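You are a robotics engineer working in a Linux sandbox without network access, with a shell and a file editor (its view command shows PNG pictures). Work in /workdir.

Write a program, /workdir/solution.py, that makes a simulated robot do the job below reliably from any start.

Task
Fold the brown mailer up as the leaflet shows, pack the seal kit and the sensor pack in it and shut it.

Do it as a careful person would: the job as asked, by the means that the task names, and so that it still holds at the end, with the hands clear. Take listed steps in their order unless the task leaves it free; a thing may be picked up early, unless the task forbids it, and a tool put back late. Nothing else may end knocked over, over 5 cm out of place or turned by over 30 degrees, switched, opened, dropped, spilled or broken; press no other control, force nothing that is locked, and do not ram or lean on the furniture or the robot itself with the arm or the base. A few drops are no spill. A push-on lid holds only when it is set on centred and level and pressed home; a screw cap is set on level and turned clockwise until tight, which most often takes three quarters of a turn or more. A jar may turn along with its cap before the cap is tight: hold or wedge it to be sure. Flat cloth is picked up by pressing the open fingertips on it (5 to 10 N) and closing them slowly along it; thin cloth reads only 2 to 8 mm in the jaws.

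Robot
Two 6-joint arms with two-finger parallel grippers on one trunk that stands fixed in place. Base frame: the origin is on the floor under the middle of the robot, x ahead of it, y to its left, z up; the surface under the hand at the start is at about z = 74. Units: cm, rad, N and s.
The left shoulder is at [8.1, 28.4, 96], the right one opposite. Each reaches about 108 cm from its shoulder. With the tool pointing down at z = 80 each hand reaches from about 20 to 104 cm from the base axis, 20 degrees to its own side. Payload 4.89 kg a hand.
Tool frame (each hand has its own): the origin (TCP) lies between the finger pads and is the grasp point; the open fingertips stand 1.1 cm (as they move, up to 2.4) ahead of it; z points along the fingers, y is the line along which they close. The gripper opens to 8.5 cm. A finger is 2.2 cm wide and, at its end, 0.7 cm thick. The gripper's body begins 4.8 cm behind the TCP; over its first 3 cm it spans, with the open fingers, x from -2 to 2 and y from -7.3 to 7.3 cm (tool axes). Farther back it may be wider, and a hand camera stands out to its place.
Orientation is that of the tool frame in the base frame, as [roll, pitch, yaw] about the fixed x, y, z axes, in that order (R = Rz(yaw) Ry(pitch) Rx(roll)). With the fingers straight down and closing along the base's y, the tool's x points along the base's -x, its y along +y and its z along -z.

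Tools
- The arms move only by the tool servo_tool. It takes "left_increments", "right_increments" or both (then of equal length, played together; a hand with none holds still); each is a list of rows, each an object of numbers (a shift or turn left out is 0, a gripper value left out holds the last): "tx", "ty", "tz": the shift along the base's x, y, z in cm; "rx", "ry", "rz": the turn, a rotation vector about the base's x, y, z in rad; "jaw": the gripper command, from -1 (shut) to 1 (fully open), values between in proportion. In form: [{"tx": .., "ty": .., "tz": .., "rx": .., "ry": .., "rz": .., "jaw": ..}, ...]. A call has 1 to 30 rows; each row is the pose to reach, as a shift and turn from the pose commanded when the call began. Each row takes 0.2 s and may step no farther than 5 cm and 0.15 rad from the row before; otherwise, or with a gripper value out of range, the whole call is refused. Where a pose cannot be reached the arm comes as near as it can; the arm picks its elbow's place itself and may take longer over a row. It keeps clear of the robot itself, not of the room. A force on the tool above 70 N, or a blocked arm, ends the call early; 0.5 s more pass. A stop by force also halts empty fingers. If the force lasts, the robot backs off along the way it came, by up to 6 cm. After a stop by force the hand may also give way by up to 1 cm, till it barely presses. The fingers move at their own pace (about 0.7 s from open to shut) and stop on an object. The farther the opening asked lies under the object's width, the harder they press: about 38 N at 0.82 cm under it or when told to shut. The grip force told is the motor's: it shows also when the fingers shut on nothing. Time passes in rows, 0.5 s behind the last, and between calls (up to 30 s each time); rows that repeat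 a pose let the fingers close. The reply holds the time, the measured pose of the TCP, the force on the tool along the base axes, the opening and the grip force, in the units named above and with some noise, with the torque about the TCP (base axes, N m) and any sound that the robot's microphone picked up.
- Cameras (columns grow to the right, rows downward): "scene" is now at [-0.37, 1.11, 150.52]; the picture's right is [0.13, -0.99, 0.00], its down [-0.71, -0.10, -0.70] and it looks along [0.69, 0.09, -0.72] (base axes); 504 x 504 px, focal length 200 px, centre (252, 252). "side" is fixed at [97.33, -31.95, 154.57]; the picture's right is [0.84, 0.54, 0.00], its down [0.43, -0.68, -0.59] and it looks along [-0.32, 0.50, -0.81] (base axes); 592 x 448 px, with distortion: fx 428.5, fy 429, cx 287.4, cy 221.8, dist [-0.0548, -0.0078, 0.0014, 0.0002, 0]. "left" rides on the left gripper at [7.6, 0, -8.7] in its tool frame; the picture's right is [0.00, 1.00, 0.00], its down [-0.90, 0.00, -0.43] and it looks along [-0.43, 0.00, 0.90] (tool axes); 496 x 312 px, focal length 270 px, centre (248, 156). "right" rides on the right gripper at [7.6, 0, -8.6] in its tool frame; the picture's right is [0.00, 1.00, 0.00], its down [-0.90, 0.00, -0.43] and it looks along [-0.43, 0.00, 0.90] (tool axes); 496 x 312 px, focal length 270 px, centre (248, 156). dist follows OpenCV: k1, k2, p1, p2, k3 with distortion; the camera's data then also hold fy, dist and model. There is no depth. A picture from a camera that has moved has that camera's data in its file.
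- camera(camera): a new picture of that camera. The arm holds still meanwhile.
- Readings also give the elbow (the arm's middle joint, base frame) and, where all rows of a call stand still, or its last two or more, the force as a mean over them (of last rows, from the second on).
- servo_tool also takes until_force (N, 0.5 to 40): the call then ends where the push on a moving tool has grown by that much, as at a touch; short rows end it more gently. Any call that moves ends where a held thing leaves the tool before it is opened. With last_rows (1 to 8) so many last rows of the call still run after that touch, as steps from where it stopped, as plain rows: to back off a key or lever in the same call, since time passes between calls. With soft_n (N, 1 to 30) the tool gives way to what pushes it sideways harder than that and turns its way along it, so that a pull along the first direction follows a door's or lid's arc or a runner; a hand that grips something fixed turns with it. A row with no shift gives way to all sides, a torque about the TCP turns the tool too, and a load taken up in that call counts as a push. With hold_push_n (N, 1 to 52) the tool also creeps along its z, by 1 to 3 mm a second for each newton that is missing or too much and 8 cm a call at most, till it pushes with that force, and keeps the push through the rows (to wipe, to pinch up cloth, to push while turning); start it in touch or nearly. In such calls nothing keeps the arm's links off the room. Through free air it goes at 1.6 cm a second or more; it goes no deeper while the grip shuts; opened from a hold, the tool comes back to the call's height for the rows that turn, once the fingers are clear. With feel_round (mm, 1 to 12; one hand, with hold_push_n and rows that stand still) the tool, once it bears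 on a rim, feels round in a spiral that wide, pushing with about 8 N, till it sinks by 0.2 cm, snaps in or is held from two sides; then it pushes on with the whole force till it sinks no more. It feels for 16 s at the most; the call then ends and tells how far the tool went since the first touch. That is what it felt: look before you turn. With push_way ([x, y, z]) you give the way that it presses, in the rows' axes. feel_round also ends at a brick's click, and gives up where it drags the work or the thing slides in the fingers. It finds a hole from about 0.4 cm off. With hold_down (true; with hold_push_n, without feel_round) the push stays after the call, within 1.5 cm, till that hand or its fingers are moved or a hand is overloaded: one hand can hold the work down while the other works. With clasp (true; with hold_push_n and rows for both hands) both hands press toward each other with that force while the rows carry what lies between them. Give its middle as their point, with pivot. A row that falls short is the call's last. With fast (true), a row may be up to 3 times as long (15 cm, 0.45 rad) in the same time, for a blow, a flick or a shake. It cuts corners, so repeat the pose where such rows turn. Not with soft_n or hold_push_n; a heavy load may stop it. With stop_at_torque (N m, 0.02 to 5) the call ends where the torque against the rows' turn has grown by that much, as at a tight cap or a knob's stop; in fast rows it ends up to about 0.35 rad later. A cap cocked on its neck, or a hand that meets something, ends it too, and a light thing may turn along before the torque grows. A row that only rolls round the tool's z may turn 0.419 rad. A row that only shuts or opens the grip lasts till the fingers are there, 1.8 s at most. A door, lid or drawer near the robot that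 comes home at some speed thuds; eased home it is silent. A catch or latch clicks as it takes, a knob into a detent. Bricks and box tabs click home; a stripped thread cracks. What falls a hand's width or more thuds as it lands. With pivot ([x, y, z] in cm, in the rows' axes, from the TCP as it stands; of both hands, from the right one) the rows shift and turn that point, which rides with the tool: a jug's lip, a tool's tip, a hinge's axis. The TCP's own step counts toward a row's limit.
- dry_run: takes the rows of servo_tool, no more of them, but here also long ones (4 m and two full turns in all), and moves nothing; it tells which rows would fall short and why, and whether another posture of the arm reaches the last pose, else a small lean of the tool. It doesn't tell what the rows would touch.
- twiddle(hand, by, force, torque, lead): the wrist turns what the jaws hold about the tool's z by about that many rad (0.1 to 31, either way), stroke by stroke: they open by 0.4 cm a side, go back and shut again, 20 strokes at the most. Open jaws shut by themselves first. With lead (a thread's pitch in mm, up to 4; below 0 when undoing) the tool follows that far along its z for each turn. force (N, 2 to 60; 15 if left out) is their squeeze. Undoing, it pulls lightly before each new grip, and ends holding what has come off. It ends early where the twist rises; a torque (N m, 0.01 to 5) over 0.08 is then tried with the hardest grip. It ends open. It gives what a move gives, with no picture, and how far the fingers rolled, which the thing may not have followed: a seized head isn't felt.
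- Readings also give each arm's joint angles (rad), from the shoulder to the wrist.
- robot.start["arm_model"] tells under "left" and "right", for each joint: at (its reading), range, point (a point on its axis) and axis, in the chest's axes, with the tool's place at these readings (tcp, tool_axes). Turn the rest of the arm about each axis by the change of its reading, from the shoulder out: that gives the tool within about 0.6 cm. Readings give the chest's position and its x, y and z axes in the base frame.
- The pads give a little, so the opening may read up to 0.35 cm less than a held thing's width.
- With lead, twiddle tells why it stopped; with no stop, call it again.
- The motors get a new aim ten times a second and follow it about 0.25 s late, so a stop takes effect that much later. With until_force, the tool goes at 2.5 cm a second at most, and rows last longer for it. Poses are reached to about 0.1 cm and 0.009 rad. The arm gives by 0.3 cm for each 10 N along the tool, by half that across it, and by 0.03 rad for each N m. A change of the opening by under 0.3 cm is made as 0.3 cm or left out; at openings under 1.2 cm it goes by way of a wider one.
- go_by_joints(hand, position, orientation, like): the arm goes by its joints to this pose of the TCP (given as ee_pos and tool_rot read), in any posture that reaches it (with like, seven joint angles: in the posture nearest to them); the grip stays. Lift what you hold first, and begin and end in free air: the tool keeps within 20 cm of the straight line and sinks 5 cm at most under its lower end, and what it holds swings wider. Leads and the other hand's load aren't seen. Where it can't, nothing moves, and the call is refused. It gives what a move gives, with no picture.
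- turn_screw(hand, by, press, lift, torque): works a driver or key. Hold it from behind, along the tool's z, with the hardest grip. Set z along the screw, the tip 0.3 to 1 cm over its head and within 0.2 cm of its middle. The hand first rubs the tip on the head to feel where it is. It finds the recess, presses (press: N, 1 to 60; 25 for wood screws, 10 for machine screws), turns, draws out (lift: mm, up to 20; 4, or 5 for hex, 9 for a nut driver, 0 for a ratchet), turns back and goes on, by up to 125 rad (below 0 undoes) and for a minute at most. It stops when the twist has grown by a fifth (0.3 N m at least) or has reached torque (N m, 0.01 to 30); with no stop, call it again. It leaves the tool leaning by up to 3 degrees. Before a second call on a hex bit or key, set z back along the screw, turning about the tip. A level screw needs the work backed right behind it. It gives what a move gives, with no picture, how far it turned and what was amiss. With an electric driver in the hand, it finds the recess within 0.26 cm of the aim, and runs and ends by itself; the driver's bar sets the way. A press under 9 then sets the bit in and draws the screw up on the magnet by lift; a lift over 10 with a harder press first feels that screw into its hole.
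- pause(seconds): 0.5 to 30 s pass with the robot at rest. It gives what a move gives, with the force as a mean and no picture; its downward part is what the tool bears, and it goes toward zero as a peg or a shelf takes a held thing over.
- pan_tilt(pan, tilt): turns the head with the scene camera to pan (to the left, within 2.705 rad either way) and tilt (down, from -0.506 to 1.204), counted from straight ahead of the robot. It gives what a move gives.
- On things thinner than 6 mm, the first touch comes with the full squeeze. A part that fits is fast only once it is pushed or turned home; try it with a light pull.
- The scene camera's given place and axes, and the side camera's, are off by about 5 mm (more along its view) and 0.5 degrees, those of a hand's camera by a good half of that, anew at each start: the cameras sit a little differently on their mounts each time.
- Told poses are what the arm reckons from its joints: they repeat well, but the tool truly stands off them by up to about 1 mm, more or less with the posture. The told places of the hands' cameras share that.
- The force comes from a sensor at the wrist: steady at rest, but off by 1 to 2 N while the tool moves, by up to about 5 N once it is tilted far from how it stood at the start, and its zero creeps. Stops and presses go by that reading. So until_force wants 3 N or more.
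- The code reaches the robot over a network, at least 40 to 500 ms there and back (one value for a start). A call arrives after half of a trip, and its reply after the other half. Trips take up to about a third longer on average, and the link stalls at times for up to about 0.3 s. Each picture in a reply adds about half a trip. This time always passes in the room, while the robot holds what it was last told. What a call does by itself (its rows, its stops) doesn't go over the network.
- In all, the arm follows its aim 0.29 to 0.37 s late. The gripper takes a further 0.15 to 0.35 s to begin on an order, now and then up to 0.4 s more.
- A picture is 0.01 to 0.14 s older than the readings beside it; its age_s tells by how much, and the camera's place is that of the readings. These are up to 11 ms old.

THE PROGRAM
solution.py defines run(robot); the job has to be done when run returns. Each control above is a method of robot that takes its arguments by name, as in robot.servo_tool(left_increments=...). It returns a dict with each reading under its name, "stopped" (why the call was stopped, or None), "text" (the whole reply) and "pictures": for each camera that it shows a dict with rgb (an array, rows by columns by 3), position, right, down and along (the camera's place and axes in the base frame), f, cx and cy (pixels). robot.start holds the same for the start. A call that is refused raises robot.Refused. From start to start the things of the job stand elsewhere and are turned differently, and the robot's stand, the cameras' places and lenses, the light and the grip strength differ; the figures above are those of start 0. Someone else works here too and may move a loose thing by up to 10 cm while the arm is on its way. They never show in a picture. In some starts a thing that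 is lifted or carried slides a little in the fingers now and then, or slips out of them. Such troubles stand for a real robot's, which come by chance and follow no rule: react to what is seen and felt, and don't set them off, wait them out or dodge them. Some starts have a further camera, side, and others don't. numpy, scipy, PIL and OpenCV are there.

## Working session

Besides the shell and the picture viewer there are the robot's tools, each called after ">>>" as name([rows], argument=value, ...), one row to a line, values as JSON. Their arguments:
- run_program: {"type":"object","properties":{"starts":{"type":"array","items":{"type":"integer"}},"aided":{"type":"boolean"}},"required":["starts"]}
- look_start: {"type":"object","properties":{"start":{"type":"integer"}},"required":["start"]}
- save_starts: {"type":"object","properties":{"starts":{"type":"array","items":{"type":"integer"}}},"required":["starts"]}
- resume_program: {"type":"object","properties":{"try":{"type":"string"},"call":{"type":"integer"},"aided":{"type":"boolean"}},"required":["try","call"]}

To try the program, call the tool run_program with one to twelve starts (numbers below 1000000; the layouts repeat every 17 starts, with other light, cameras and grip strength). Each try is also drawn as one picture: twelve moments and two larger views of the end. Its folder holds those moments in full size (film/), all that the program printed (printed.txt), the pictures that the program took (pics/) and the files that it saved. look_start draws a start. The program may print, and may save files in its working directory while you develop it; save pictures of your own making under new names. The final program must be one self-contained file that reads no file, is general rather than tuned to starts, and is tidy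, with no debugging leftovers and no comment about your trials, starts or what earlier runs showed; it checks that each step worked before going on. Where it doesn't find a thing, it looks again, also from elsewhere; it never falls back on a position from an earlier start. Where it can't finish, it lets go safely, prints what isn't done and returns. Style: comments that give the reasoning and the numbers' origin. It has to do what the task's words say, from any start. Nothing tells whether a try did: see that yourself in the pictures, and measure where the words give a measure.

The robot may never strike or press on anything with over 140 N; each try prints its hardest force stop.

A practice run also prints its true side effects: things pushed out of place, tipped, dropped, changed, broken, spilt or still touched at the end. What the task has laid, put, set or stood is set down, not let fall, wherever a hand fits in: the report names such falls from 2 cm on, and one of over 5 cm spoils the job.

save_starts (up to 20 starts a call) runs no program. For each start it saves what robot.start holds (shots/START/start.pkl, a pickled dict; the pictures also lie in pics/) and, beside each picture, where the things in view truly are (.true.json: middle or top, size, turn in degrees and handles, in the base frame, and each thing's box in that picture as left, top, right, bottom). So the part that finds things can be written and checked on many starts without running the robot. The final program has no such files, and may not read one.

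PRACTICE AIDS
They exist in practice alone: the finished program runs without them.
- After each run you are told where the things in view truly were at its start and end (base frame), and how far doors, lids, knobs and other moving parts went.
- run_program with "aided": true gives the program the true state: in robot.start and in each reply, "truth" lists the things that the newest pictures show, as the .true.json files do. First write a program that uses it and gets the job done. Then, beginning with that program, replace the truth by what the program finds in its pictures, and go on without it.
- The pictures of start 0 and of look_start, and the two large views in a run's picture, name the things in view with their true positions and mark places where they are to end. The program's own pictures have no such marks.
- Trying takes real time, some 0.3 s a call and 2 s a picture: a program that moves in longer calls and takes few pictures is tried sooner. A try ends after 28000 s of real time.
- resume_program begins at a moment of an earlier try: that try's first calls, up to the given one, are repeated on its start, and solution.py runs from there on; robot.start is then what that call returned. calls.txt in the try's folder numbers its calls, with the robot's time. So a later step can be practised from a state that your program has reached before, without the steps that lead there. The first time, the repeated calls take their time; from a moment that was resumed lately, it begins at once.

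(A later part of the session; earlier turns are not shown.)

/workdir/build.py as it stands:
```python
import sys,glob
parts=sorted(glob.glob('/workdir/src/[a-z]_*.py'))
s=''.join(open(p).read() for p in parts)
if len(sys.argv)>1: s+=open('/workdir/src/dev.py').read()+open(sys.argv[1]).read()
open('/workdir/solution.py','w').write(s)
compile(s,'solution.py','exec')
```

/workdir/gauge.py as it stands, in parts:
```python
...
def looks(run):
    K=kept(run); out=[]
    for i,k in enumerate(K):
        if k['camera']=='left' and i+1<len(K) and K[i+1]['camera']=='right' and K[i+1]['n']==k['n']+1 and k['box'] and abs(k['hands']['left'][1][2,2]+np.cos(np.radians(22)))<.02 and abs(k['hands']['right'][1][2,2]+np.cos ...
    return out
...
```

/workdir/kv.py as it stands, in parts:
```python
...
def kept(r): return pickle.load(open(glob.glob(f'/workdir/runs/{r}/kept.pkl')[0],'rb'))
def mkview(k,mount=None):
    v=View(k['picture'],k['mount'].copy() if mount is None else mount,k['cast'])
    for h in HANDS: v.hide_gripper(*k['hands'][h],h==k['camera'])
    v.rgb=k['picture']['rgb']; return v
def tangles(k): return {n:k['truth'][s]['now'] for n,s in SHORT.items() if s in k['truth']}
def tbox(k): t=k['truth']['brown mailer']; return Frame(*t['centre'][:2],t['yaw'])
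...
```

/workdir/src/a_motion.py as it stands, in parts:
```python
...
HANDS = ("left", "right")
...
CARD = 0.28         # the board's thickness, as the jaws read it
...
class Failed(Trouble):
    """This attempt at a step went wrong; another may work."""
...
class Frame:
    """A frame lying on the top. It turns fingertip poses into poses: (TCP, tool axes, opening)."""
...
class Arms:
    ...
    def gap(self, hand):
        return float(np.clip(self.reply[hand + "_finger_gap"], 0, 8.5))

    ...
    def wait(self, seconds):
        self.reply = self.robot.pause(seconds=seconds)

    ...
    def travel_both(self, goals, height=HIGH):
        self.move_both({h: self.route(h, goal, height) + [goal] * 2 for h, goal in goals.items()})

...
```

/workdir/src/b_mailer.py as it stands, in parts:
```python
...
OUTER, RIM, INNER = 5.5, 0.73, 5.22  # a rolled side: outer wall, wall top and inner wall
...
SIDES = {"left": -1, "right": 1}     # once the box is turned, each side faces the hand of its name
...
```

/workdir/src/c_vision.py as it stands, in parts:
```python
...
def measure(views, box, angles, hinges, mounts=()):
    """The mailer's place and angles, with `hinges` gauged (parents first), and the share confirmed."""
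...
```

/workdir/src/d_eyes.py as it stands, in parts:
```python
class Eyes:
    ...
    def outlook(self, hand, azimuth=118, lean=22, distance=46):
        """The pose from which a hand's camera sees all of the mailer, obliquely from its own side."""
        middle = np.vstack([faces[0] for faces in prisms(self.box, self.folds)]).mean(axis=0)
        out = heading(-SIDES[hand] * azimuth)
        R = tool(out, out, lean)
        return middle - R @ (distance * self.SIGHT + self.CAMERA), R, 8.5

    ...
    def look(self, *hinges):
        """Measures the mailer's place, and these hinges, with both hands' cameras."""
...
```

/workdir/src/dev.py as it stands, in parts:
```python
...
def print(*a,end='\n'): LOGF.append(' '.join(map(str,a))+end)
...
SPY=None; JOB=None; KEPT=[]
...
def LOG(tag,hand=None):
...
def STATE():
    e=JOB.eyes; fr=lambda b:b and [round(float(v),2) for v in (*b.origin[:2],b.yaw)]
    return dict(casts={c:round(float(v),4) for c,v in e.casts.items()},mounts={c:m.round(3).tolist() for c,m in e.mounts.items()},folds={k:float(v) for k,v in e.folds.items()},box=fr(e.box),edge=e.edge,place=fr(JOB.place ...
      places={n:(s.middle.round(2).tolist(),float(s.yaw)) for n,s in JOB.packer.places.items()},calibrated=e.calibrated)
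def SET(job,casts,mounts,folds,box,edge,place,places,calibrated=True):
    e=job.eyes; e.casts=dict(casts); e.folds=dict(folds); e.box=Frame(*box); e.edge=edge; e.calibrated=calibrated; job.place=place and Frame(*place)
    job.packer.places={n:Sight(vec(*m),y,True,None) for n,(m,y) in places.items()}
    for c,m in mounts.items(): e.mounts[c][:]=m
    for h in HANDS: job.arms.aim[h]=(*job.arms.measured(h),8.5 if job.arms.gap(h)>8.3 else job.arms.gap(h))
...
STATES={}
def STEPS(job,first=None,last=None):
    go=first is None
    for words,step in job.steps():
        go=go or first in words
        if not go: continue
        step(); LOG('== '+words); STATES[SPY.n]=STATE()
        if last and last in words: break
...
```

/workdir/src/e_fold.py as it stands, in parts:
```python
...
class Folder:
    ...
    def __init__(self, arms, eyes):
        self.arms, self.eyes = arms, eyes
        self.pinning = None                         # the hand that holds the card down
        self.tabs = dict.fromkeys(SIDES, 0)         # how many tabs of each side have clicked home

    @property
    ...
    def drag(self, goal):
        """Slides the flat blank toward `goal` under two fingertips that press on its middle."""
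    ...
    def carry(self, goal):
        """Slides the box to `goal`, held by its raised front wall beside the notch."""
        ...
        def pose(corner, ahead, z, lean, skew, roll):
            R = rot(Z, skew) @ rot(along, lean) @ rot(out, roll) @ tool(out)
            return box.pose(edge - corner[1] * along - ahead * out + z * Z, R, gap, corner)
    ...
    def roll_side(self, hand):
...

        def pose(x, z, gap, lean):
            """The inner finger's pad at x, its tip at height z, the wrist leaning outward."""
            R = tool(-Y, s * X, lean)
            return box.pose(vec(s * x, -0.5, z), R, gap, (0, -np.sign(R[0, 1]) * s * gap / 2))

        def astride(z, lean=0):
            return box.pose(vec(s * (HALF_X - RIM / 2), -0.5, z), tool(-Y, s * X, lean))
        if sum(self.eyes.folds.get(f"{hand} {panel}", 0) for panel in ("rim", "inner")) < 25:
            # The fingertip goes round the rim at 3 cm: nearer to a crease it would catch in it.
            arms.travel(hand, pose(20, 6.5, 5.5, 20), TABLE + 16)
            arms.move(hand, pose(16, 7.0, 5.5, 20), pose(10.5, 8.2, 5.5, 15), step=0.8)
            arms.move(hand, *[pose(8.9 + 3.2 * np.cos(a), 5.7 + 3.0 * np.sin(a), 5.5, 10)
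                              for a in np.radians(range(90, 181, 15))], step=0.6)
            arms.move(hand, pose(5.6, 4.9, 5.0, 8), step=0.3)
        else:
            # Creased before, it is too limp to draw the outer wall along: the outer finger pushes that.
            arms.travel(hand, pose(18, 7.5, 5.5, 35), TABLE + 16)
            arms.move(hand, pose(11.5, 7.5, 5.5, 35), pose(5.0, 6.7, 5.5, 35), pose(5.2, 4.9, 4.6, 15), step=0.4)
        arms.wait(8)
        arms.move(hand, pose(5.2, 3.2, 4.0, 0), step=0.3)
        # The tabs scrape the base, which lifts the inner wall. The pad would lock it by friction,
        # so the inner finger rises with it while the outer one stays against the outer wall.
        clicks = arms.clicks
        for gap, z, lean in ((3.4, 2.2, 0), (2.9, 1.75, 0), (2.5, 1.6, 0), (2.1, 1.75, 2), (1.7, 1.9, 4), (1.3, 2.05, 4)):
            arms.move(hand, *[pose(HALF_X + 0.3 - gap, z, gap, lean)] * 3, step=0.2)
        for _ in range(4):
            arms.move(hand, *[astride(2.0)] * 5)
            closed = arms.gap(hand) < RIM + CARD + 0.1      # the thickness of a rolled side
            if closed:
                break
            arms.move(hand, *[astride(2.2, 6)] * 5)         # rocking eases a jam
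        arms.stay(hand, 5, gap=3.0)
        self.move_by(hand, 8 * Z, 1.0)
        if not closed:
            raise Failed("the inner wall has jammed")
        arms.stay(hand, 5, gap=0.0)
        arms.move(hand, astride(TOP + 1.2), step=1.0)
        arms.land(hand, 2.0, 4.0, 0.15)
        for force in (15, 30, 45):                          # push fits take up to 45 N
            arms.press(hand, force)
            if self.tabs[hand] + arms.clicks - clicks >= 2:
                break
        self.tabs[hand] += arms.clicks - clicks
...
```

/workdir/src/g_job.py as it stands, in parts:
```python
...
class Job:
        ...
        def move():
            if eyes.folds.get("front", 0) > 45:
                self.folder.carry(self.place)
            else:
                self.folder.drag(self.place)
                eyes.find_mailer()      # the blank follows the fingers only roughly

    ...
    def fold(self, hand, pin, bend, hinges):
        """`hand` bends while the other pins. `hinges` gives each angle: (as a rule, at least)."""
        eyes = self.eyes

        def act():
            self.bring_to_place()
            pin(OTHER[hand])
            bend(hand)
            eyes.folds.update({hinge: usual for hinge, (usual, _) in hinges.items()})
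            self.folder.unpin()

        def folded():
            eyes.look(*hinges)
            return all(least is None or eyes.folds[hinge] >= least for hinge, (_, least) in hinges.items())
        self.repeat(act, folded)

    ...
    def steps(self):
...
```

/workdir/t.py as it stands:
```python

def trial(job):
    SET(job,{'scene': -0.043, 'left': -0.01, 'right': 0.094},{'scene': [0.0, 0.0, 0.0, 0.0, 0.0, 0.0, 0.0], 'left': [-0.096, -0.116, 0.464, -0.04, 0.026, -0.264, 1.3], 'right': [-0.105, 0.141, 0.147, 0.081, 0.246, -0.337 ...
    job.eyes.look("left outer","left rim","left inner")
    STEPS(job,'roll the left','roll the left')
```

```bash
cd /workdir && sed 's/ rfe.*//' runs/036_start8/log.txt | cut -c1-150 | head -90
```

```text
3 SEEN t661 [66.4 -3. ] -89.2 q0.82 err [ 0.   -0.04] 0.1 lO104/42 lW6/58 lI0/50 B86
4 . approach/travel r[ 5.47 -1.05  8.19] F[ 0.2 -0.4  1. ] g0.00/26 M[-0.  0.] 0 F86 B85 lG6 lfe88 lbe88 lO42 lW58 lI50
5 . set_on/approach r[ 3.01 -1.07  1.69] F[-0.  -0.3  1.1] g0.00/27 M[-0.  0.] 0 F86 B85 lG6 lfe88 lbe88 lO42 lW58 lI50
6 . set_on/land! r[ 3.01 -1.05  0.77] F[ 0.3 -0.1  1.9] g0.00/23 M[-0.  0.] 0 F86 B85 lG6 lfe88 lbe88 lO42 lW58 lI50
8 FIT confirm t677 [66.4 -3.1] -89.3 q0.63 err [ 0.15 -0.01] 0.2 
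9 . pin/press r[ 3.02 -1.06  0.7 ] F[  1.6 -10.1  35.3] g0.00/23 M[-0.  0.] 0 F86 B85 lG6 lfe88 lbe88 lO42 lW58 lI50
10 . roll_side/travel l[-22.52  -0.53   5.65] F[0.2 0.1 1.1] g5.52/0 M[-0.  0.] 0 F86 B85 lG6 lfe88 lbe88 lO42 lW58 lI50
11 . fold/roll_side l[-13.1   -0.55   7.57] F[ 0.4 -0.6  0.4] g5.52/0 M[-0.  0.] 0 F86 B85 lG6 lfe88 lbe88 lO42 lW58 lI50
12 . fold/roll_side l[-8.44 -0.48  5.47] F[-1.  -2.2  4.6] g5.56/2 M[-0.  0.] 0 F86 B85 lG6 lfe88 lbe87 lO39 lW68 lI55
13 . fold/roll_side l[-8.36 -0.51  5.22] F[-6.6 -2.9 11.8] g5.25/5 M[-0.  0.] 0 F86 B85 lG6 lfe89 lbe92 lO39 lW87 lI34
15 . fold/roll_side l[-7.86 -0.46  4.69] F[-18.1  -8.2  31.6] g4.43/15 M[-0.  0.] 0 F88 B87 lG6 lfe142 lbe138 lO47 lW143 lI-30
16 . fold/roll_side l[-7.41 -0.46  2.25] F[ 0.5 -0.3  0.1] g3.44/0 M[-0.  0.] 0 F76 B75 lG6 lfe133 lbe132 lO29 lW139 lI28
17 . fold/roll_side l[-7.61 -0.45  1.92] F[0.5 0.7 2.6] g2.96/0 M[-0.  0.] 0 F76 B75 lG6 lfe127 lbe125 lO23 lW139 lI31
18 . fold/roll_side l[-7.86 -0.48  1.61] F[-0.  -0.7  0.6] g2.52/0 M[-0.  0.] 0 F76 B75 lG6 lfe125 lbe120 lO19 lW139 lI34
19 . fold/roll_side l[-8.02 -0.49  1.72] F[ 1.  -0.2  0.3] g1.91/0 M[-0.  0.] 0 F76 B75 lG6 lfe122 lbe121 lO21 lW139 lI34
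20 . fold/roll_side l[-8.23 -0.5   1.94] F[ 0.6 -0.2  0.1] g1.64/0 M[-0.  0.] 0 F76 B75 lG6 lfe122 lbe121 lO21 lW138 lI34
21 . fold/roll_side l[-8.44 -0.5   2.02] F[ 0.3 -0.7  0.3] g1.32/0 M[-0.  0.] 0 F76 B75 lG6 lfe122 lbe121 lO21 lW138 lI34
22 . fold/roll_side l[-8.39 -0.5   2.07] F[-0.4 -0.3 -0.2] g0.00/24 M[-0.  0.] 0 F76 B75 lG6 lfe122 lbe121 lO21 lW138 lI34
23 . fold/roll_side l[-8.39 -0.45  2.15] F[-0.  -0.3 -0.1] g3.00/0 M[-0.  0.] 0 F76 B75 lG6 lfe122 lbe121 lO21 lW138 lI34
24 . roll_side/move_by l[-8.42 -0.5  10.22] F[ 0.4 -0.2 -0.4] g3.00/0 M[-0.  0.] 0 F76 B75 lG6 lfe122 lbe121 lO21 lW138 lI34
25 . fold/roll_side l[-8.42 -0.46 10.05] F[ 0.3 -0.9 -0.1] g0.00/27 M[-0.  0.] 0 F76 B75 lG6 lfe122 lbe121 lO21 lW138 lI34
26 . fold/roll_side l[-8.44 -0.49  6.97] F[ 0.9 -0.2  0.7] g0.00/26 M[-0.  0.] 0 F76 B75 lG6 lfe122 lbe121 lO21 lW137 lI34
27 . roll_side/land l[-8.35 -0.49  5.04] F[ 0.4 -0.4  0.3] g0.00/26 M[-0.  0.] 0 F76 B75 lG6 lfe122 lbe121 lO21 lW137 lI34
An attempt failed: the left hand found nothing under it.
28 . free_hands/back_off l[-8.39 -0.54 13.05] F[-0.2  0.1 -0.3] g0.00/26 M[-0.  0.] 0 F76 B75 lG6 lfe122 lbe121 lO21 lW137 lI34
30 . free_hands/back_off r[ 5.95 -1.04  6.62] F[ 0.3 -0.1  0.6] g0.00/26 M[0.4 0. ] 0 F76 B75 lG6 lfe122 lbe121 lO21 lW137 lI34
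34 SEEN t743 [66.1 -3.4] -88.2 q0.80 err [ 0.02 -0.31] 1.2 lO108/21 lW8/136 lI0/34 B74/75
35 . approach/travel r[ 5.49 -1.14  8.24] F[ 0.1 -0.5  0.6] g0.00/27 M[-0.   0.3] -1 F76 B75 lG6 lfe122 lbe121 lO21 lW136 lI34
36 . set_on/approach r[ 3.01 -1.12  1.74] F[ 0.6 -0.6  1.2] g0.00/27 M[-0.   0.3] -1 F76 B75 lG6 lfe122 lbe121 lO21 lW136 lI34
37 . set_on/land! r[ 3.01 -1.14  0.77] F[-0.  -0.7  1.7] g0.00/23 M[-0.   0.3] -1 F76 B75 lG6 lfe122 lbe121 lO21 lW136 lI34
39 FIT confirm t758 [65.7 -3.5] -89.7 q0.71 err [ 0.14 -0.68] -0.3 
40 . pin/press r[ 3.03 -1.13  0.69] F[  1.5 -10.6  34.8] g0.00/23 M[-0.   0.3] -1 F76 B75 lG6 lfe122 lbe121 lO21 lW136 lI34
41 . roll_side/travel l[-22.64  -0.51   5.63] F[ 0.8 -0.4  1.5] g5.52/0 M[-0.   0.3] -1 F76 B75 lG6 lfe122 lbe121 lO21 lW135 lI34
42 . fold/roll_side l[-13.2   -0.45   7.57] F[-0.1  0.2  0.5] g5.52/0 M[-0.   0.3] -1 F76 B75 lG6 lfe122 lbe120 lO21 lW135 lI34
43 . fold/roll_side l[-8.4  -0.45  5.25] F[ 0.8 -0.2  0.8] g5.52/0 M[-0.   0.3] -1 F76 B75 lG6 lfe121 lbe120 lO21 lW135 lI34
44 . fold/roll_side l[-8.02 -0.41  4.59] F[ 0.5 -0.3  0.7] g5.04/0 M[-0.   0.3] -1 F76 B75 lG6 lfe121 lbe120 lO21 lW134 lI34
46 . fold/roll_side l[-7.18 -0.44  3.24] F[ 0.2 -1.1 -0.1] g4.03/0 M[-0.   0.3] -1 F76 B75 lG6 lfe121 lbe120 lO21 lW134 lI34
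47 . fold/roll_side l[-7.42 -0.45  2.29] F[ 0.4 -0.4  1.1] g3.44/0 M[-0.   0.3] -1 F76 B75 lG6 lfe121 lbe120 lO21 lW134 lI34
48 . fold/roll_side l[-7.65 -0.46  1.84] F[ 0.4 -0.6  2.2] g2.92/0 M[-0.   0.3] -1 F76 B75 lG6 lfe114 lbe113 lO15 lW135 lI34
49 . fold/roll_side l[-7.84 -0.47  1.71] F[0.3 0.6 1.5] g2.52/0 M[-0.   0.4] -1 F76 B75 lG6 lfe111 lbe110 lO13 lW136 lI34
50 . fold/roll_side l[-8.07 -0.44  1.78] F[ 1.5 -0.  -0.1] g2.12/0 M[-0.   0.4] -1 F76 B75 lG6 lfe106 lbe106 lO9 lW136 lI35
51 . fold/roll_side l[-8.26 -0.43  1.86] F[ 1.5 -0.   0. ] g1.76/0 M[-0.   0.4] -1 F74 B75 lG6 lfe100 lbe100 lW135 lI36
52 . fold/roll_side l[-8.42 -0.42  2.  ] F[ 2.5 -0.8 -0.6] g1.36/1 M[-0.   0.4] -1 F74 B75 lG6 lfe96 lbe96 lW127 lI41
53 . fold/roll_side l[-8.48 -0.45  2.14] F[-1.6 -3.2  0.6] g0.32/27 M[-0.   0.4] -1 F73 B75 lG6 lfe91 lbe91 lW109 lI58
54 . fold/roll_side l[-8.45 -0.43  2.21] F[0.1 0.1 1. ] g3.00/0 M[-0.   0.4] -1 F73 B75 lG6 lfe91 lbe91 lW119 lI43
55 . roll_side/move_by l[-8.48 -0.43 10.17] F[ 0.1 -0.  -0.5] g3.00/0 M[-0.   0.4] -1 F73 B75 lG6 lfe90 lbe89 lO23 lW81 lI12
56 . fold/roll_side l[-8.51 -0.45 10.05] F[-0.  -0.2 -0.2] g0.00/26 M[-0.   0.4] -1 F73 B75 lG6 lfe90 lbe89 lO23 lW81 lI12
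57 . fold/roll_side l[-8.44 -0.51  7.01] F[0.7 0.1 0.7] g0.00/27 M[-0.   0.4] -1 F73 B75 lG6 lfe90 lbe89 lO23 lW81 lI12
58 . roll_side/land l[-8.48 -0.42  5.1 ] F[0.5 1.1 2.5] g0.00/23 M[-0.   0.4] -1 F74 B75 lG6 lfe90 lbe89 lO23 lW81 lI12
An attempt failed: the left hand found nothing under it.
59 . free_hands/back_off l[-8.47 -0.5  13.04] F[-0.1 -0.2 -0.4] g0.00/26 M[-0.   0.4] -1 F74 B75 lG6 lfe90 lbe89 lO23 lW81 lI12
61 . free_hands/back_off r[ 5.89 -1.14  6.66] F[ 0.6 -0.3  0.1] g0.00/27 M[0.3 0.4] -1 F74 B75 lG6 lfe90 lbe89 lO23 lW81 lI12
65 SEEN t822 [66.4 -3.7] -88.8 q0.79 err [ 0.   -0.07] -0.1 lO16/23 lW98/81 lI0/12 B76/75
66 . approach/travel r[ 5.49 -1.16  8.23] F[ 0.4 -0.1  1.1] g0.00/23 M[-0.   0.1] -0 F74 B75 lG6 lfe90 lbe89 lO23 lW81 lI12
67 . set_on/approach r[ 2.99 -1.11  1.73] F[ 0.5 -0.3  1. ] g0.00/24 M[-0.   0.1] -0 F74 B75 lG6 lfe90 lbe89 lO23 lW81 lI12
68 . set_on/land! r[ 3.02 -1.09  0.76] F[ 0.4 -0.3  1.5] g0.00/23 M[-0.   0.1] -0 F74 B75 lG6 lfe90 lbe89 lO23 lW81 lI12
70 FIT confirm t837 [66.2 -3.7] -89.8 q0.73 err [-0.01 -0.25] -0.8 
71 . pin/press r[ 3.   -1.08  0.7 ] F[ 1.6 -9.8 35. ] g0.00/23 M[-0.   0.1] -0 F74 B75 lG6 lfe90 lbe89 lO23 lW81 lI12
72 . roll_side/travel l[-20.24  -0.47   5.93] F[ 1.2 -0.1  1.6] g5.52/0 M[-0.   0.1] -0 F74 B75 lG6 lfe90 lbe89 lO23 lW81 lI12
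74 . fold/roll_side l[-7.41 -0.43  4.34] F[0.2 0.7 1.4] g4.68/0 M[-0.   0.1] -0 F74 B75 lG6 lfe95 lbe95 lO14 lW118 lI27
76 . fold/roll_side l[-7.19 -0.41  3.24] F[-1.1 -0.1  0.7] g4.07/0 M[-0.   0.1] -0 F74 B75 lG6 lfe101 lbe101 lO15 lW122 lI30
77 . fold/roll_side l[-7.37 -0.37  2.18] F[-0.  -0.8  1.2] g3.36/0 M[-0.   0.1] -0 F74 B75 lG6 lfe104 lbe105 lO11 lW130 lI35
78 . fold/roll_side l[-7.66 -0.41  1.76] F[0.5 0.8 1.4] g2.88/0 M[-0.   0.1] -0 F74 B75 lG6 lfe103 lbe103 lO7 lW131 lI38
79 . fold/roll_side l[-7.87 -0.37  1.58] F[ 1.3 -0.6  1.3] g2.48/0 M[-0.   0.1] -0 F74 B75 lG6 lfe103 lbe103 lO6 lW132 lI39
80 . fold/roll_side l[-8.02 -0.37  1.7 ] F[ 0.8 -0.3  0.5] g2.08/0 M[-0.   0.1] -0 F74 B75 lG6 lfe104 lbe104 lO7 lW131 lI39
81 . fold/roll_side l[-8.23 -0.37  1.85] F[ 0.5 -0.4  0.7] g1.64/0 M[-0.   0.1] -0 F73 B75 lG6 lfe100 lbe100 lO3 lW130 lI38
82 . fold/roll_side l[-8.44 -0.4   2.01] F[ 0.6 -0.8  0.5] g1.41/0 M[-0.   0.1] -0 F72 B75 lG6 lfe95 lbe95 lW121 lI47
83 . fold/roll_side l[-8.37 -0.4   2.02] F[ 2.1 -1.1  1.7] g0.32/28 M[-0.   0.1] -0 F72 B75 lG6 lfe92 lbe92 lW112 lI56
84 . fold/roll_side l[-8.4  -0.39  2.1 ] F[0.2 0.1 1. ] g3.00/0 M[-0.   0.1] -0 F72 B75 lG6 lfe92 lbe92 lW119 lI45
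85 . roll_side/move_by l[-8.46 -0.39 10.13] F[ 0.5 -0.9 -0.4] g3.00/0 M[-0.   0.1] -0 F72 B75 lG6 lfe90 lbe89 lO22 lW81 lI13
86 . fold/roll_side l[-8.44 -0.45  9.98] F[ 0.4 -0.8 -0.2] g0.00/26 M[-0.   0.1] -0 F72 B75 lG6 lfe90 lbe89 lO22 lW81 lI13
87 . fold/roll_side l[-8.37 -0.44  7.02] F[ 0.6 -0.3  0.5] g0.00/27 M[-0.   0.1] -0 F72 B75 lG6 lfe90 lbe89 lO22 lW81 lI13
88 . roll_side/land l[-8.44 -0.41  4.93] F[-0.  -0.3  0.7] g0.00/26 M[-0.   0.1] -0 F72 B75 lG6 lfe90 lbe89 lO22 lW81 lI13
An attempt failed: the left hand found nothing under it.
89 . free_hands/back_off l[-8.42 -0.46 12.97] F[-0.2 -0.5 -0.2] g0.00/27 M[-0.   0.1] -0 F72 B75 lG6 lfe90 lbe89 lO22 lW81 lI13
91 . free_hands/back_off r[ 5.93 -1.22  6.68] F[ 0.1 -0.  -0.1] g0.00/23 M[0.3 0.1] -0 F72 B75 lG6 lfe90 lbe89 lO22 lW81 lI13
95 SEEN t901 [66.5 -4. ] -88.7 q0.78 err [-0.03 -0.03] 0.0 lO18/22 lW96/81 lI0/13 B76/75
96 . approach/travel r[ 5.47 -1.08  8.22] F[ 0.3 -0.5  0.3] g0.00/20 M[0. 0.] -0 F72 B75 lG6 lfe90 lbe89 lO22 lW81 lI13
97 . set_on/approach r[ 2.94 -1.05  1.67] F[ 0.6 -0.5  0.9] g0.00/19 M[0. 0.] -0 F72 B75 lG6 lfe90 lbe89 lO22 lW81 lI13
98 . set_on/land! r[ 2.96 -1.07  0.77] F[ 0.2 -0.5  1.6] g0.00/23 M[0. 0.] -0 F72 B75 lG6 lfe90 lbe89 lO22 lW81 lI13
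100 FIT confirm t917 [66.4 -4. ] -89.3 q0.73 err [ 0.04 -0.13] -0.5 
101 . pin/press r[ 2.99 -1.05  0.68] F[  1.4 -10.   34.6] g0.00/23 M[0. 0.] -0 F72 B75 lG6 lfe90 lbe89 lO22 lW81 lI13
102 . roll_side/travel l[-20.24  -0.56   5.97] F[0.9 0.5 2.9] g5.52/0 M[0. 0.] -0 F72 B75 lG6 lfe90 lbe89 lO22 lW81 lI13
104 . fold/roll_side l[-7.4  -0.45  4.33] F[-0.3  0.7  0.9] g4.64/0 M[0. 0.] -0 F72 B77 lG6 lfe94 lbe95 lO14 lW125 lI19
106 . fold/roll_side l[-7.14 -0.47  3.32] F[-1.2 -0.9  1.6] g4.07/1 M[0. 0.] -0 F72 B77 lG6 lfe102 lbe103 lO16 lW125 lI25
107 . fold/roll_side l[-7.38 -0.54  2.27] F[0.3 0.6 1.6] g3.36/1 M[0. 0.] -0 F72 B77 lG6 lfe103 lbe104 lO10 lW132 lI31
108 . fold/roll_side l[-7.57 -0.48  1.8 ] F[ 0.9 -0.9  1.3] g2.88/0 M[0. 0.] -0 F72 B77 lG6 lfe103 lbe104 lO7 lW135 lI34
109 . fold/roll_side l[-7.78 -0.48  1.66] F[ 0.5 -0.   0.9] g2.44/0 M[0. 0.] -0 F72 B77 lG6 lfe104 lbe104 lO6 lW135 lI35
110 . fold/roll_side l[-8.02 -0.48  1.76] F[ 0.5 -0.7  0.1] g2.04/0 M[0. 0.] -0 F72 B77 lG6 lfe104 lbe105 lO8 lW135 lI34
111 . fold/roll_side l[-8.22 -0.49  1.9 ] F[ 0.1 -0.7  0.9] g1.68/0 M[0.  0.1] -0 F72 B77 lG6 lfe100 lbe100 lO3 lW134 lI34
```

```bash
cd /workdir && cat > g2.py <<'E'
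from kv import *
import sys
from gauge import looks
cases=[('036_start8','left',None),('030_start6','right',(270,300)),('032_start6','left',(235,280)),('032_start10','right',(300,345))]
for run,hand,rng in cases:
    for ks in looks(run):
        k=ks[-1]
        if rng and not rng[0]<k['n']<rng[1]: continue
        vs=[mkview(q) for q in ks]; ta=tangles(k); H=[f'{hand} {p}' for p in('outer','rim','inner')]
        s=f"{run} {k['n']} true {[round(ta[h]) for h in H]}"
        for start in ((50,0,0),(42,55,45),(90,85,95)):
            box,a,sh=measure(vs,tbox(k),{**k['folds'],**dict(zip(H,start))},H+['back'])
            s+=f" | {[round(a[h]) for h in H]} {sh:.2f}"
        print(s)
E
timeout 550 python3 g2.py
```

```text
036_start8 3 true [42, 58, 50] | [104, 6, 0] 0.82 | [38, 66, 46] 0.93 | [40, 18, 96] 0.92
036_start8 34 true [21, 136, 34] | [14, 68, 58] 0.84 | [14, 80, 46] 0.84 | [14, 88, 38] 0.84
036_start8 65 true [23, 81, 12] | [18, 96, 0] 0.79 | [20, 56, 44] 0.79 | [26, 4, 92] 0.78
036_start8 95 true [22, 81, 13] | [16, 98, -2] 0.78 | [18, 54, 46] 0.78 | [24, 4, 94] 0.77
036_start8 125 true [22, 81, 12] | [16, 94, 0] 0.76 | [20, 54, 44] 0.77 | [24, 6, 90] 0.75
036_start8 155 true [22, 81, 15] | [18, 98, 2] 0.77 | [20, 56, 44] 0.77 | [24, 4, 94] 0.93
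030_start6 279 true [49, 24, 12] | [48, 32, 4] 0.94 | [46, -2, 44] 0.93 | [42, 52, -10] 0.94
032_start6 241 true [50, 1, 1] | [50, 0, 0] 0.99 | [28, 2, 42] 0.96 | [28, -6, 54] 0.95
032_start6 273 true [90, 85, 94] | [98, 36, 0] 0.99 | [90, 106, 46] 0.98 | [90, 96, 94] 0.98
032_start10 308 true [50, 1, 1] | [50, 0, 0] 0.96 | [28, 2, 46] 0.94 | [30, -10, 52] 0.95
032_start10 343 true [90, 87, 92] | [98, 32, 0] 0.98 | [88, 104, 56] 0.97 | [88, 72, 90] 0.98
```

```bash
cd /workdir && grep -h -B1 -A1 'heard' runs/032_start*/log.txt | head -0; grep -h 'roll_side' runs/032_start*/log.txt | grep -E 'g(0\.[5-9]|1\.[0-2])[0-9]*/[12][0-9]' | cut -c1-75; python3 - <<'E'
p='/workdir/src/e_fold.py'; s=open(p).read()
s=s.replace("""        self.tabs = dict.fromkeys(SIDES, 0)         # how many tabs of each side have clicked home
""","""        self.creased = set()                        # the sides that have been bent round the ears
        self.tabs = dict.fromkeys(SIDES, 0)         # how many tabs of each side have clicked home
""")
s=s.replace("""        if sum(self.eyes.folds.get(f"{hand} {panel}", 0) for panel in ("rim", "inner")) < 25:
""","""        if hand not in self.creased:
""")
s=s.replace("""        arms.wait(8)
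        arms.move(hand, pose(5.2, 3.2, 4.0, 0), step=0.3)
""","""        arms.wait(8)
        self.creased.add(hand)
        self.eyes.folds.update({f"{hand} outer": 42, f"{hand} rim": 55, f"{hand} inner": 45})    # should it spring back
        arms.move(hand, pose(5.2, 3.2, 4.0, 0), step=0.3)
""")
s=s.replace("""            closed = arms.gap(hand) < RIM + CARD + 0.1      # the thickness of a rolled side
""","""            closed = 2 * CARD < arms.gap(hand) < RIM + CARD + 0.1       # the thickness of a rolled side
""")
s=s.replace('raise Failed("the inner wall has jammed")','raise Failed("the side has not closed round the ears")')
open(p,'w').write(s)
p='/workdir/src/g_job.py'; s=open(p).read()
s=s.replace('''`hinges` gives each angle: (as a rule, at least)."""
        eyes = self.eyes
''','''`hinges` gives each angle: (as a rule, at least)."""
        eyes = self.eyes
        limits = {hinge: least for hinge, (_, least) in hinges.items() if least is not None}
''')
s=s.replace("""            eyes.look(*hinges)
            return all(least is None or eyes.folds[hinge] >= least for hinge, (_, least) in hinges.items())
""","""            eyes.look(*limits)
            return all(eyes.folds[hinge] >= least for hinge, least in limits.items())
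""")
open(p,'w').write(s)
import pickle
K=pickle.load(open('/workdir/runs/030_start8/kept.pkl','rb'))
casts={k['camera']:round(float(k['cast']),3) for k in K}; mounts={k['camera']:k['mount'].round(3).tolist() for k in K}
folds={'front': 86, 'back': 86, 'right front ear': 90, 'right back ear': 90, 'left front ear': 90, 'left back ear': 90, 'left outer': 42,'left rim':55,'left inner':45}
open('/workdir/t.py','w').write(f'''
def trial(job):
    SET(job,{casts},{mounts},{folds},(66.4,-3.0,-89.2),57.0,(66.4,-3,-90),{{}})
    job.folder.creased.add('left'); job.repeat=partial(job.repeat,attempts=2)
    job.eyes.look("left outer")
    STEPS(job,'roll the left','roll the left')
''')
E
python3 build.py t.py
```

```text
321 . fold/roll_side r[ 8.57 -0.51  1.91] F[ 2.   1.3 -3.4] g0.92/16 M[-0. 
```

>>> resume_program(try="030_start8", call=239, aided=true)

```text
start 8: the program ran to its end; ended at 743 s after 36 calls; force stops 0; side effects: none; picture: runs/037_start8/film.png
truly, at the start (base frame, cm): brown mailer middle [73.3, -7.2, 74.1], turned -73.0 degrees; seal kit middle [71.9, 19.6, 74.8], turned 139.0 degrees; brown mailer inside top [73.7, -7.1, 74.3], turned -73.0 degrees; sensor pack middle [88.6, -26.4, 74.8], turned -168.0 degrees; brown mailer right front ear middle [69.0, -19.8, 74.1], turned to -0.0 degrees (shut 90.0, open 0.0); brown mailer left inner wall middle [68.0, 9.7, 74.1], turned to 0.0 degrees (shut 90.0, open 0.0); brown mailer front wall middle [65.7, -9.6, 74.1], turned to 0.0 degrees (shut 90.0, open 0.0); brown mailer right wall top middle [77.6, -21.2, 74.1], turned to 0.0 degrees (shut 90.0, open 0.0); brown mailer right outer wall middle [76.7, -18.3, 74.1], turned to -0.0 degrees (shut 90.0, open 0.0); brown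 mailer right inner wall middle [78.5, -24.1, 74.1], turned to 0.0 degrees (shut 90.0, open 0.0); brown mailer left wall top middle [68.9, 6.8, 74.1], turned to 0.0 degrees (shut 90.0, open 0.0); brown mailer left outer wall middle [69.8, 3.9, 74.1], turned to -0.0 degrees (shut 90.0, open 0.0); brown mailer left back ear middle [77.6, 5.4, 74.1], turned to 0.0 degrees (shut 90.0, open 0.0); brown mailer left front ear middle [62.6, 0.7, 74.1], turned to -0.0 degrees (shut 90.0, open 0.0); brown mailer right back ear middle [84.0, -15.2, 74.1], turned to 0.0 degrees (shut 90.0, open 0.0); brown mailer left lid wing middle [85.6, 6.8, 74.1], turned to 0.0 degrees (shut 90.0, open 0.0)
truly, at the end (base frame, cm): brown mailer middle [66.3, -3.0, 74.1], turned -89.0 degrees; seal kit middle [83.9, 41.1, 74.8], turned 180.0 degrees; brown mailer inside top [66.7, -3.0, 74.3], turned -89.0 degrees; sensor pack middle [84.1, -40.9, 74.8], turned -180.0 degrees; brown mailer tuck flap middle [72.0, -3.0, 92.2], turned to 1.3 degrees (shut 90.0, open 0.0); brown mailer left lid wing middle [71.6, 6.7, 84.8], turned to 6.1 degrees (shut 90.0, open 0.0); brown mailer right lid wing middle [72.0, -12.7, 84.8], turned to 0.1 degrees (shut 90.0, open 0.0); brown mailer left wall top middle [66.2, 5.5, 79.7], turned to 81.8 degrees (shut 90.0, open 0.0); brown mailer lid middle [71.9, -3.0, 84.7], turned to 0.8 degrees (shut 90.0, open 0.0); brown mailer left front ear middle [63.2, 5.5, 76.8], turned to 89.4 degrees (shut 90.0, open 0.0); brown mailer left outer wall middle [66.2, 5.8, 76.9], turned to 89.5 degrees (shut 90.0, open 0.0); brown mailer left inner wall middle [66.2, 5.1, 77.0], turned to 97.4 degrees (shut 90.0, open 0.0); brown mailer right front ear middle [63.4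, -11.5, 76.8], turned to 90.5 degrees (shut 90.0, open 0.0); brown mailer right back ear middle [69.5, -11.5, 76.8], turned to 90.1 degrees (shut 90.0, open 0.0); brown mailer right inner wall middle [66.5, -20.7, 74.2], turned to -0.0 degrees (shut 90.0, open 0.0); brown mailer right wall top middle [66.5, -17.7, 74.2], turned to -0.0 degrees (shut 90.0, open 0.0)
truly, parts that move: brown mailer right front ear turns from 90 (shut) to 0 (open) degrees: -0 at the start, -0 to 90.5 on the way, 90.5 at the end; brown mailer left inner wall turns from 90 (shut) to 0 (open) degrees: 0 at the start, 0 to 108.7 on the way, 97.4 at the end; brown mailer front wall turns from 90 (shut) to 0 (open) degrees: 0 at the start, 0 to 88 on the way, 88 at the end; brown mailer right wall top turns from 90 (shut) to 0 (open) degrees: 0 at the start, 0 to 0 on the way, -0 at the end; brown mailer right outer wall turns from 90 (shut) to 0 (open) degrees: -0 at the start, -0 to -0 on the way, 0 at the end; brown mailer right inner wall turns from 90 (shut) to 0 (open) degrees: 0 at the start, 0 to 0 on the way, -0 at the end; brown mailer left wall top turns from 90 (shut) to 0 (open) degrees: 0 at the start, 0 to 84.1 on the way, 81.8 at the end; brown mailer left outer wall turns from 90 (shut) to 0 (open) degrees: -0 at the start, -0 to 90.4 on the way, 89.5 at the end
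36 == roll the left side in M[-0. -0.] 0 F88 B88 lG6 lfe89 lbe89 lO90 lW82 lI97 rfe90 rbe90
```

```bash
cd /workdir && sed 's/ rfe.*//; s/ M\[.*lG[0-9]*//' runs/037_start8/log.txt | cut -c1-130 | head -40
```

```text
3 SEEN t661 [66.4 -3. ] -89.4 q0.93 err [ 0.04 -0.02] -0.1 lO38/42 B86
4 . approach/travel r[ 5.48 -1.02  8.25] F[-0.  -0.5  1.1] g0.00/26 lfe88 lbe88 lO42 lW58 lI50
5 . set_on/approach r[ 2.98 -1.12  1.67] F[-0.  -0.1  1.1] g0.00/27 lfe88 lbe88 lO42 lW58 lI50
6 . set_on/land! r[ 3.   -1.07  0.76] F[ 0.4 -0.2  2. ] g0.00/22 lfe88 lbe88 lO42 lW58 lI50
8 FIT confirm t675 [66.4 -3.2] -89.4 q0.90 err [ 0.16 -0.01] 0.0 
9 . pin/press r[ 2.98 -1.07  0.69] F[ 1.5 -9.4 35.4] g0.00/22 lfe88 lbe88 lO42 lW58 lI50
10 . roll_side/travel l[-20.28  -0.61   5.94] F[ 1.  -0.3  2. ] g5.52/0 lfe88 lbe88 lO42 lW58 lI50
12 . fold/roll_side l[-7.46 -0.52  4.33] F[-0.7 -0.7  0.5] g4.64/1 lfe88 lbe88 lO78 lW64 lI54
14 . fold/roll_side l[-7.19 -0.55  3.24] F[-0.1 -1.5  0.6] g4.07/1 lfe90 lbe89 lO87 lW72 lI62
15 . fold/roll_side l[-7.4  -0.51  2.2 ] F[ 0.3 -0.8  0.9] g3.49/1 lfe90 lbe89 lO88 lW79 lI68
16 . fold/roll_side l[-7.63 -0.5   1.79] F[ 1.1 -0.7  1. ] g3.00/0 lfe89 lbe89 lO88 lW82 lI72
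17 . fold/roll_side l[-7.82 -0.48  1.59] F[ 0.7 -0.9  1.4] g2.52/1 lfe89 lbe89 lO88 lW83 lI77
19 . fold/roll_side l[-8.02 -0.52  1.74] F[ 1.4 -1.1 -0.1] g2.12/1 lfe89 lbe89 lO89 lW84 lI80
20 . fold/roll_side l[-8.13 -0.46  1.82] F[ 4.7  1.1 -1.5] g1.76/6 lfe89 lbe89 lO89 lW79 lI89
22 . fold/roll_side l[-8.44 -0.48  2.01] F[0.6 0.1 0. ] g1.32/0 lfe90 lbe89 lO90 lW70 lI107
23 . fold/roll_side l[-8.51 -0.48  1.96] F[-2.4 -0.8 -0.2] g0.92/32 lfe90 lbe90 lO90 lW71 lI109
24 . fold/roll_side l[-8.42 -0.48  2.11] F[ 0.2 -0.3  0.2] g3.00/0 lfe89 lbe89 lO90 lW78 lI101
25 . roll_side/move_by l[-8.43 -0.51 10.08] F[-0.2 -0.3 -1. ] g3.00/0 lfe89 lbe89 lO90 lW79 lI100
26 . fold/roll_side l[-8.45 -0.46 10.04] F[-0.1 -0.4 -0.9] g0.00/25 lfe89 lbe89 lO90 lW79 lI100
27 . fold/roll_side l[-8.47 -0.51  6.97] F[-0.1 -0.6  0.3] g0.00/25 lfe89 lbe89 lO90 lW79 lI100
28 heard click, click
28 . roll_side/land! l[-8.49 -0.46  5.88] F[ 0.1 -1.3  2.5] g0.00/25 lfe89 lbe89 lO90 lW80 lI99
29 . roll_side/press l[-8.39 -0.47  5.83] F[-0.1 -1.9 13.9] g0.00/23 lfe90 lbe90 lO90 lW82 lI98
30 . roll_side/release l[-8.44 -0.45  8.09] F[0.1 0.2 0.1] g0.00/25 lfe89 lbe89 lO90 lW82 lI97
32 . unpin/release r[ 3.01 -1.36  2.17] F[ 0.4 -0.5  0.5] g0.00/26 lfe89 lbe89 lO90 lW82 lI97
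36 SEEN t742 [66.3 -3. ] -89.2 q0.93 err [0.04 0.04] 0.1 lO90/90 B90/88
36 == roll the left side in lfe89 lbe89 lO90 lW82 lI97
```

```bash
cd /workdir && grep -h 'roll_side' runs/03[12]_start*/log.txt | grep -oE 'g(0\.[3-9]|1\.[0-2])[0-9]*/[1-9][0-9]' | tr '\n' ' '; cat > t.py <<'E'
def trial(job):
    eyes=job.eyes
    moves={'raise the front':(4,-7,8),'raise the back':(3,8,-10),'right ears':(6,7,12),'roll the left':(2,-9,-8),'pack the':(8,3,10),'left wing':(3,-4,0),'crease':(2,2,-5),'shut':(5,8,6)}
    for words,step in job.steps():
        for w,(dx,dy,da) in moves.items():
            if w in words:
                was=eyes.box; goal=Frame(was.origin[0]+dx,was.origin[1]+dy,was.yaw+da)
                if eyes.folds: job.folder.carry(goal)
                else: job.folder.drag(goal)
                eyes.box=was; eyes.arms.travel_both({h: eyes.outlook(h) for h in HANDS}); LOG('## MOVED')
        step(); LOG('== '+words); STATES[SPY.n]=STATE()
E
python3 build.py t.py
```

```text
g0.91/41 g0.91/38 g0.92/32 g0.92/16 g0.92/33 g0.92/32 
```

>>> run_program(starts=[13], aided=true)

```text
start 13: the program ran to its end; ended at 1999 s after 733 calls; force stops 0; side effects: none; picture: runs/038_start13/film.png
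truly, at the start (base frame, cm): brown mailer middle [67.8, 6.5, 74.1], turned 12.0 degrees; seal kit middle [57.2, 45.6, 74.8], turned -43.0 degrees; brown mailer inside top [67.7, 6.9, 74.3], turned 12.0 degrees; sensor pack middle [64.9, -14.2, 74.8], turned 34.0 degrees; brown mailer tuck flap middle [63.0, 29.3, 74.1], turned to -0.0 degrees (shut 90.0, open 0.0); brown mailer lid middle [64.5, 22.0, 74.1], turned to -0.0 degrees (shut 90.0, open 0.0); brown mailer right lid wing middle [74.0, 24.1, 74.1], turned to 0.0 degrees (shut 90.0, open 0.0); brown mailer left lid wing middle [55.0, 20.1, 74.1], turned to 0.0 degrees (shut 90.0, open 0.0); brown mailer left front ear middle [58.9, -3.4, 74.1], turned to -0.0 degrees (shut 90.0, open 0.0); brown mailer front wall middle [69.4, -1.3, 74.1], turned to 0.0 degrees (shut 90.0, open 0.0); brown mailer back wall middle [66.1, 14.3, 74.1], turned to -0.0 degrees (shut 90.0, open 0.0); brown mailer right back ear middle [76.7, 16.4, 74.1], turned to 0.0 degrees (shut 90.0, open 0.0); brown mailer left back ear middle [55.6, 12.0, 74.1], turned to 0.0 degrees (shut 90.0, open 0.0); brown mailer right front ear middle [80.0, 1.0, 74.1], turned to -0.0 degrees (shut 90.0, open 0.0); brown mailer left outer wall middle [56.4, 4.1, 74.1], turned to -0.0 degrees (shut 90.0, open 0.0); brown mailer left wall top middle [53.4, 3.5, 74.1], turned to 0.0 degrees (shut 90.0, open 0.0)
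truly, at the end (base frame, cm): brown mailer middle [56.9, -2.8, 74.1], turned -92.0 degrees; seal kit middle [57.4, 1.3, 75.1], turned -1.0 degrees; brown mailer inside top [57.3, -2.8, 74.3], turned -92.0 degrees; sensor pack middle [57.2, -4.9, 75.1], turned -2.0 degrees; brown mailer right wall top middle [56.6, -11.3, 79.7], turned to 84.5 degrees (shut 90.0, open 0.0); brown mailer right outer wall middle [56.6, -11.7, 76.9], turned to 89.5 degrees (shut 90.0, open 0.0); brown mailer right front ear middle [53.6, -11.2, 76.8], turned to 89.4 degrees (shut 90.0, open 0.0); brown mailer right inner wall middle [56.6, -11.0, 77.0], turned to 94.7 degrees (shut 90.0, open 0.0); brown mailer right lid wing middle [56.7, -10.3, 77.5], turned to 95.3 degrees (shut 90.0, open 0.0); brown mailer right back ear middle [59.5, -11.4, 76.7], turned to 89.5 degrees (shut 90.0, open 0.0); brown mailer left wall top middle [57.2, 5.7, 79.7], turned to 87.3 degrees (shut 90.0, open 0.0); brown mailer left front ear middle [54.2, 5.8, 76.8], turned to 89.4 degrees (shut 90.0, open 0.0); brown mailer left outer wall middle [57.2, 6.0, 76.9], turned to 89.5 degrees (shut 90.0, open 0.0); brown mailer left inner wall middle [57.1, 5.3, 77.0], turned to 92.0 degrees (shut 90.0, open 0.0); brown mailer left lid wing middle [57.2, 4.7, 77.5], turned to 95.1 degrees (shut 90.0, open 0.0); brown mailer lid middle [57.0, -2.8, 79.5], turned to 91.4 degrees (shut 90.0, open 0.0)
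truly, parts that move: brown mailer tuck flap turns from 90 (shut) to 0 (open) degrees: -0 at the start, -0 to 113.6 on the way, 88.1 at the end; brown mailer lid turns from 90 (shut) to 0 (open) degrees: -0 at the start, -8.5 to 91.5 on the way, 91.4 at the end; brown mailer right lid wing turns from 90 (shut) to 0 (open) degrees: 0 at the start, -2.3 to 160.9 on the way, 95.3 at the end; brown mailer left lid wing turns from 90 (shut) to 0 (open) degrees: 0 at the start, 0 to 164.6 on the way, 95.1 at the end; brown mailer left front ear turns from 90 (shut) to 0 (open) degrees: -0 at the start, -19.6 to 151.2 on the way, 89.4 at the end; brown mailer front wall turns from 90 (shut) to 0 (open) degrees: 0 at the start, 0 to 143.2 on the way, 89.7 at the end; brown mailer back wall turns from 90 (shut) to 0 (open) degrees: -0 at the start, -0 to 144.1 on the way, 90.7 at the end; brown mailer right back ear turns from 90 (shut) to 0 (open) degrees: 0 at the start, -18.2 to 150.1 on the way, 89.5 at the end
An attempt failed: the mailer has moved.
An attempt failed: the mailer has moved.
An attempt failed: something is in the left hand's way.
An attempt failed: something is in the right hand's way.
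An attempt failed: the mailer has moved.
An attempt failed: the right hand found nothing under it.
An attempt failed: the left hand found nothing under it.
An attempt failed: the left hand found nothing un733 == take the hands away M[ 0.1 -0.1] 0 F90 B91 Lid91 T88 lG95 rG95 lfe89 lbe90 lO90 lW87 lI92 rfe89 rbe90 rO90 rW84 rI95
```

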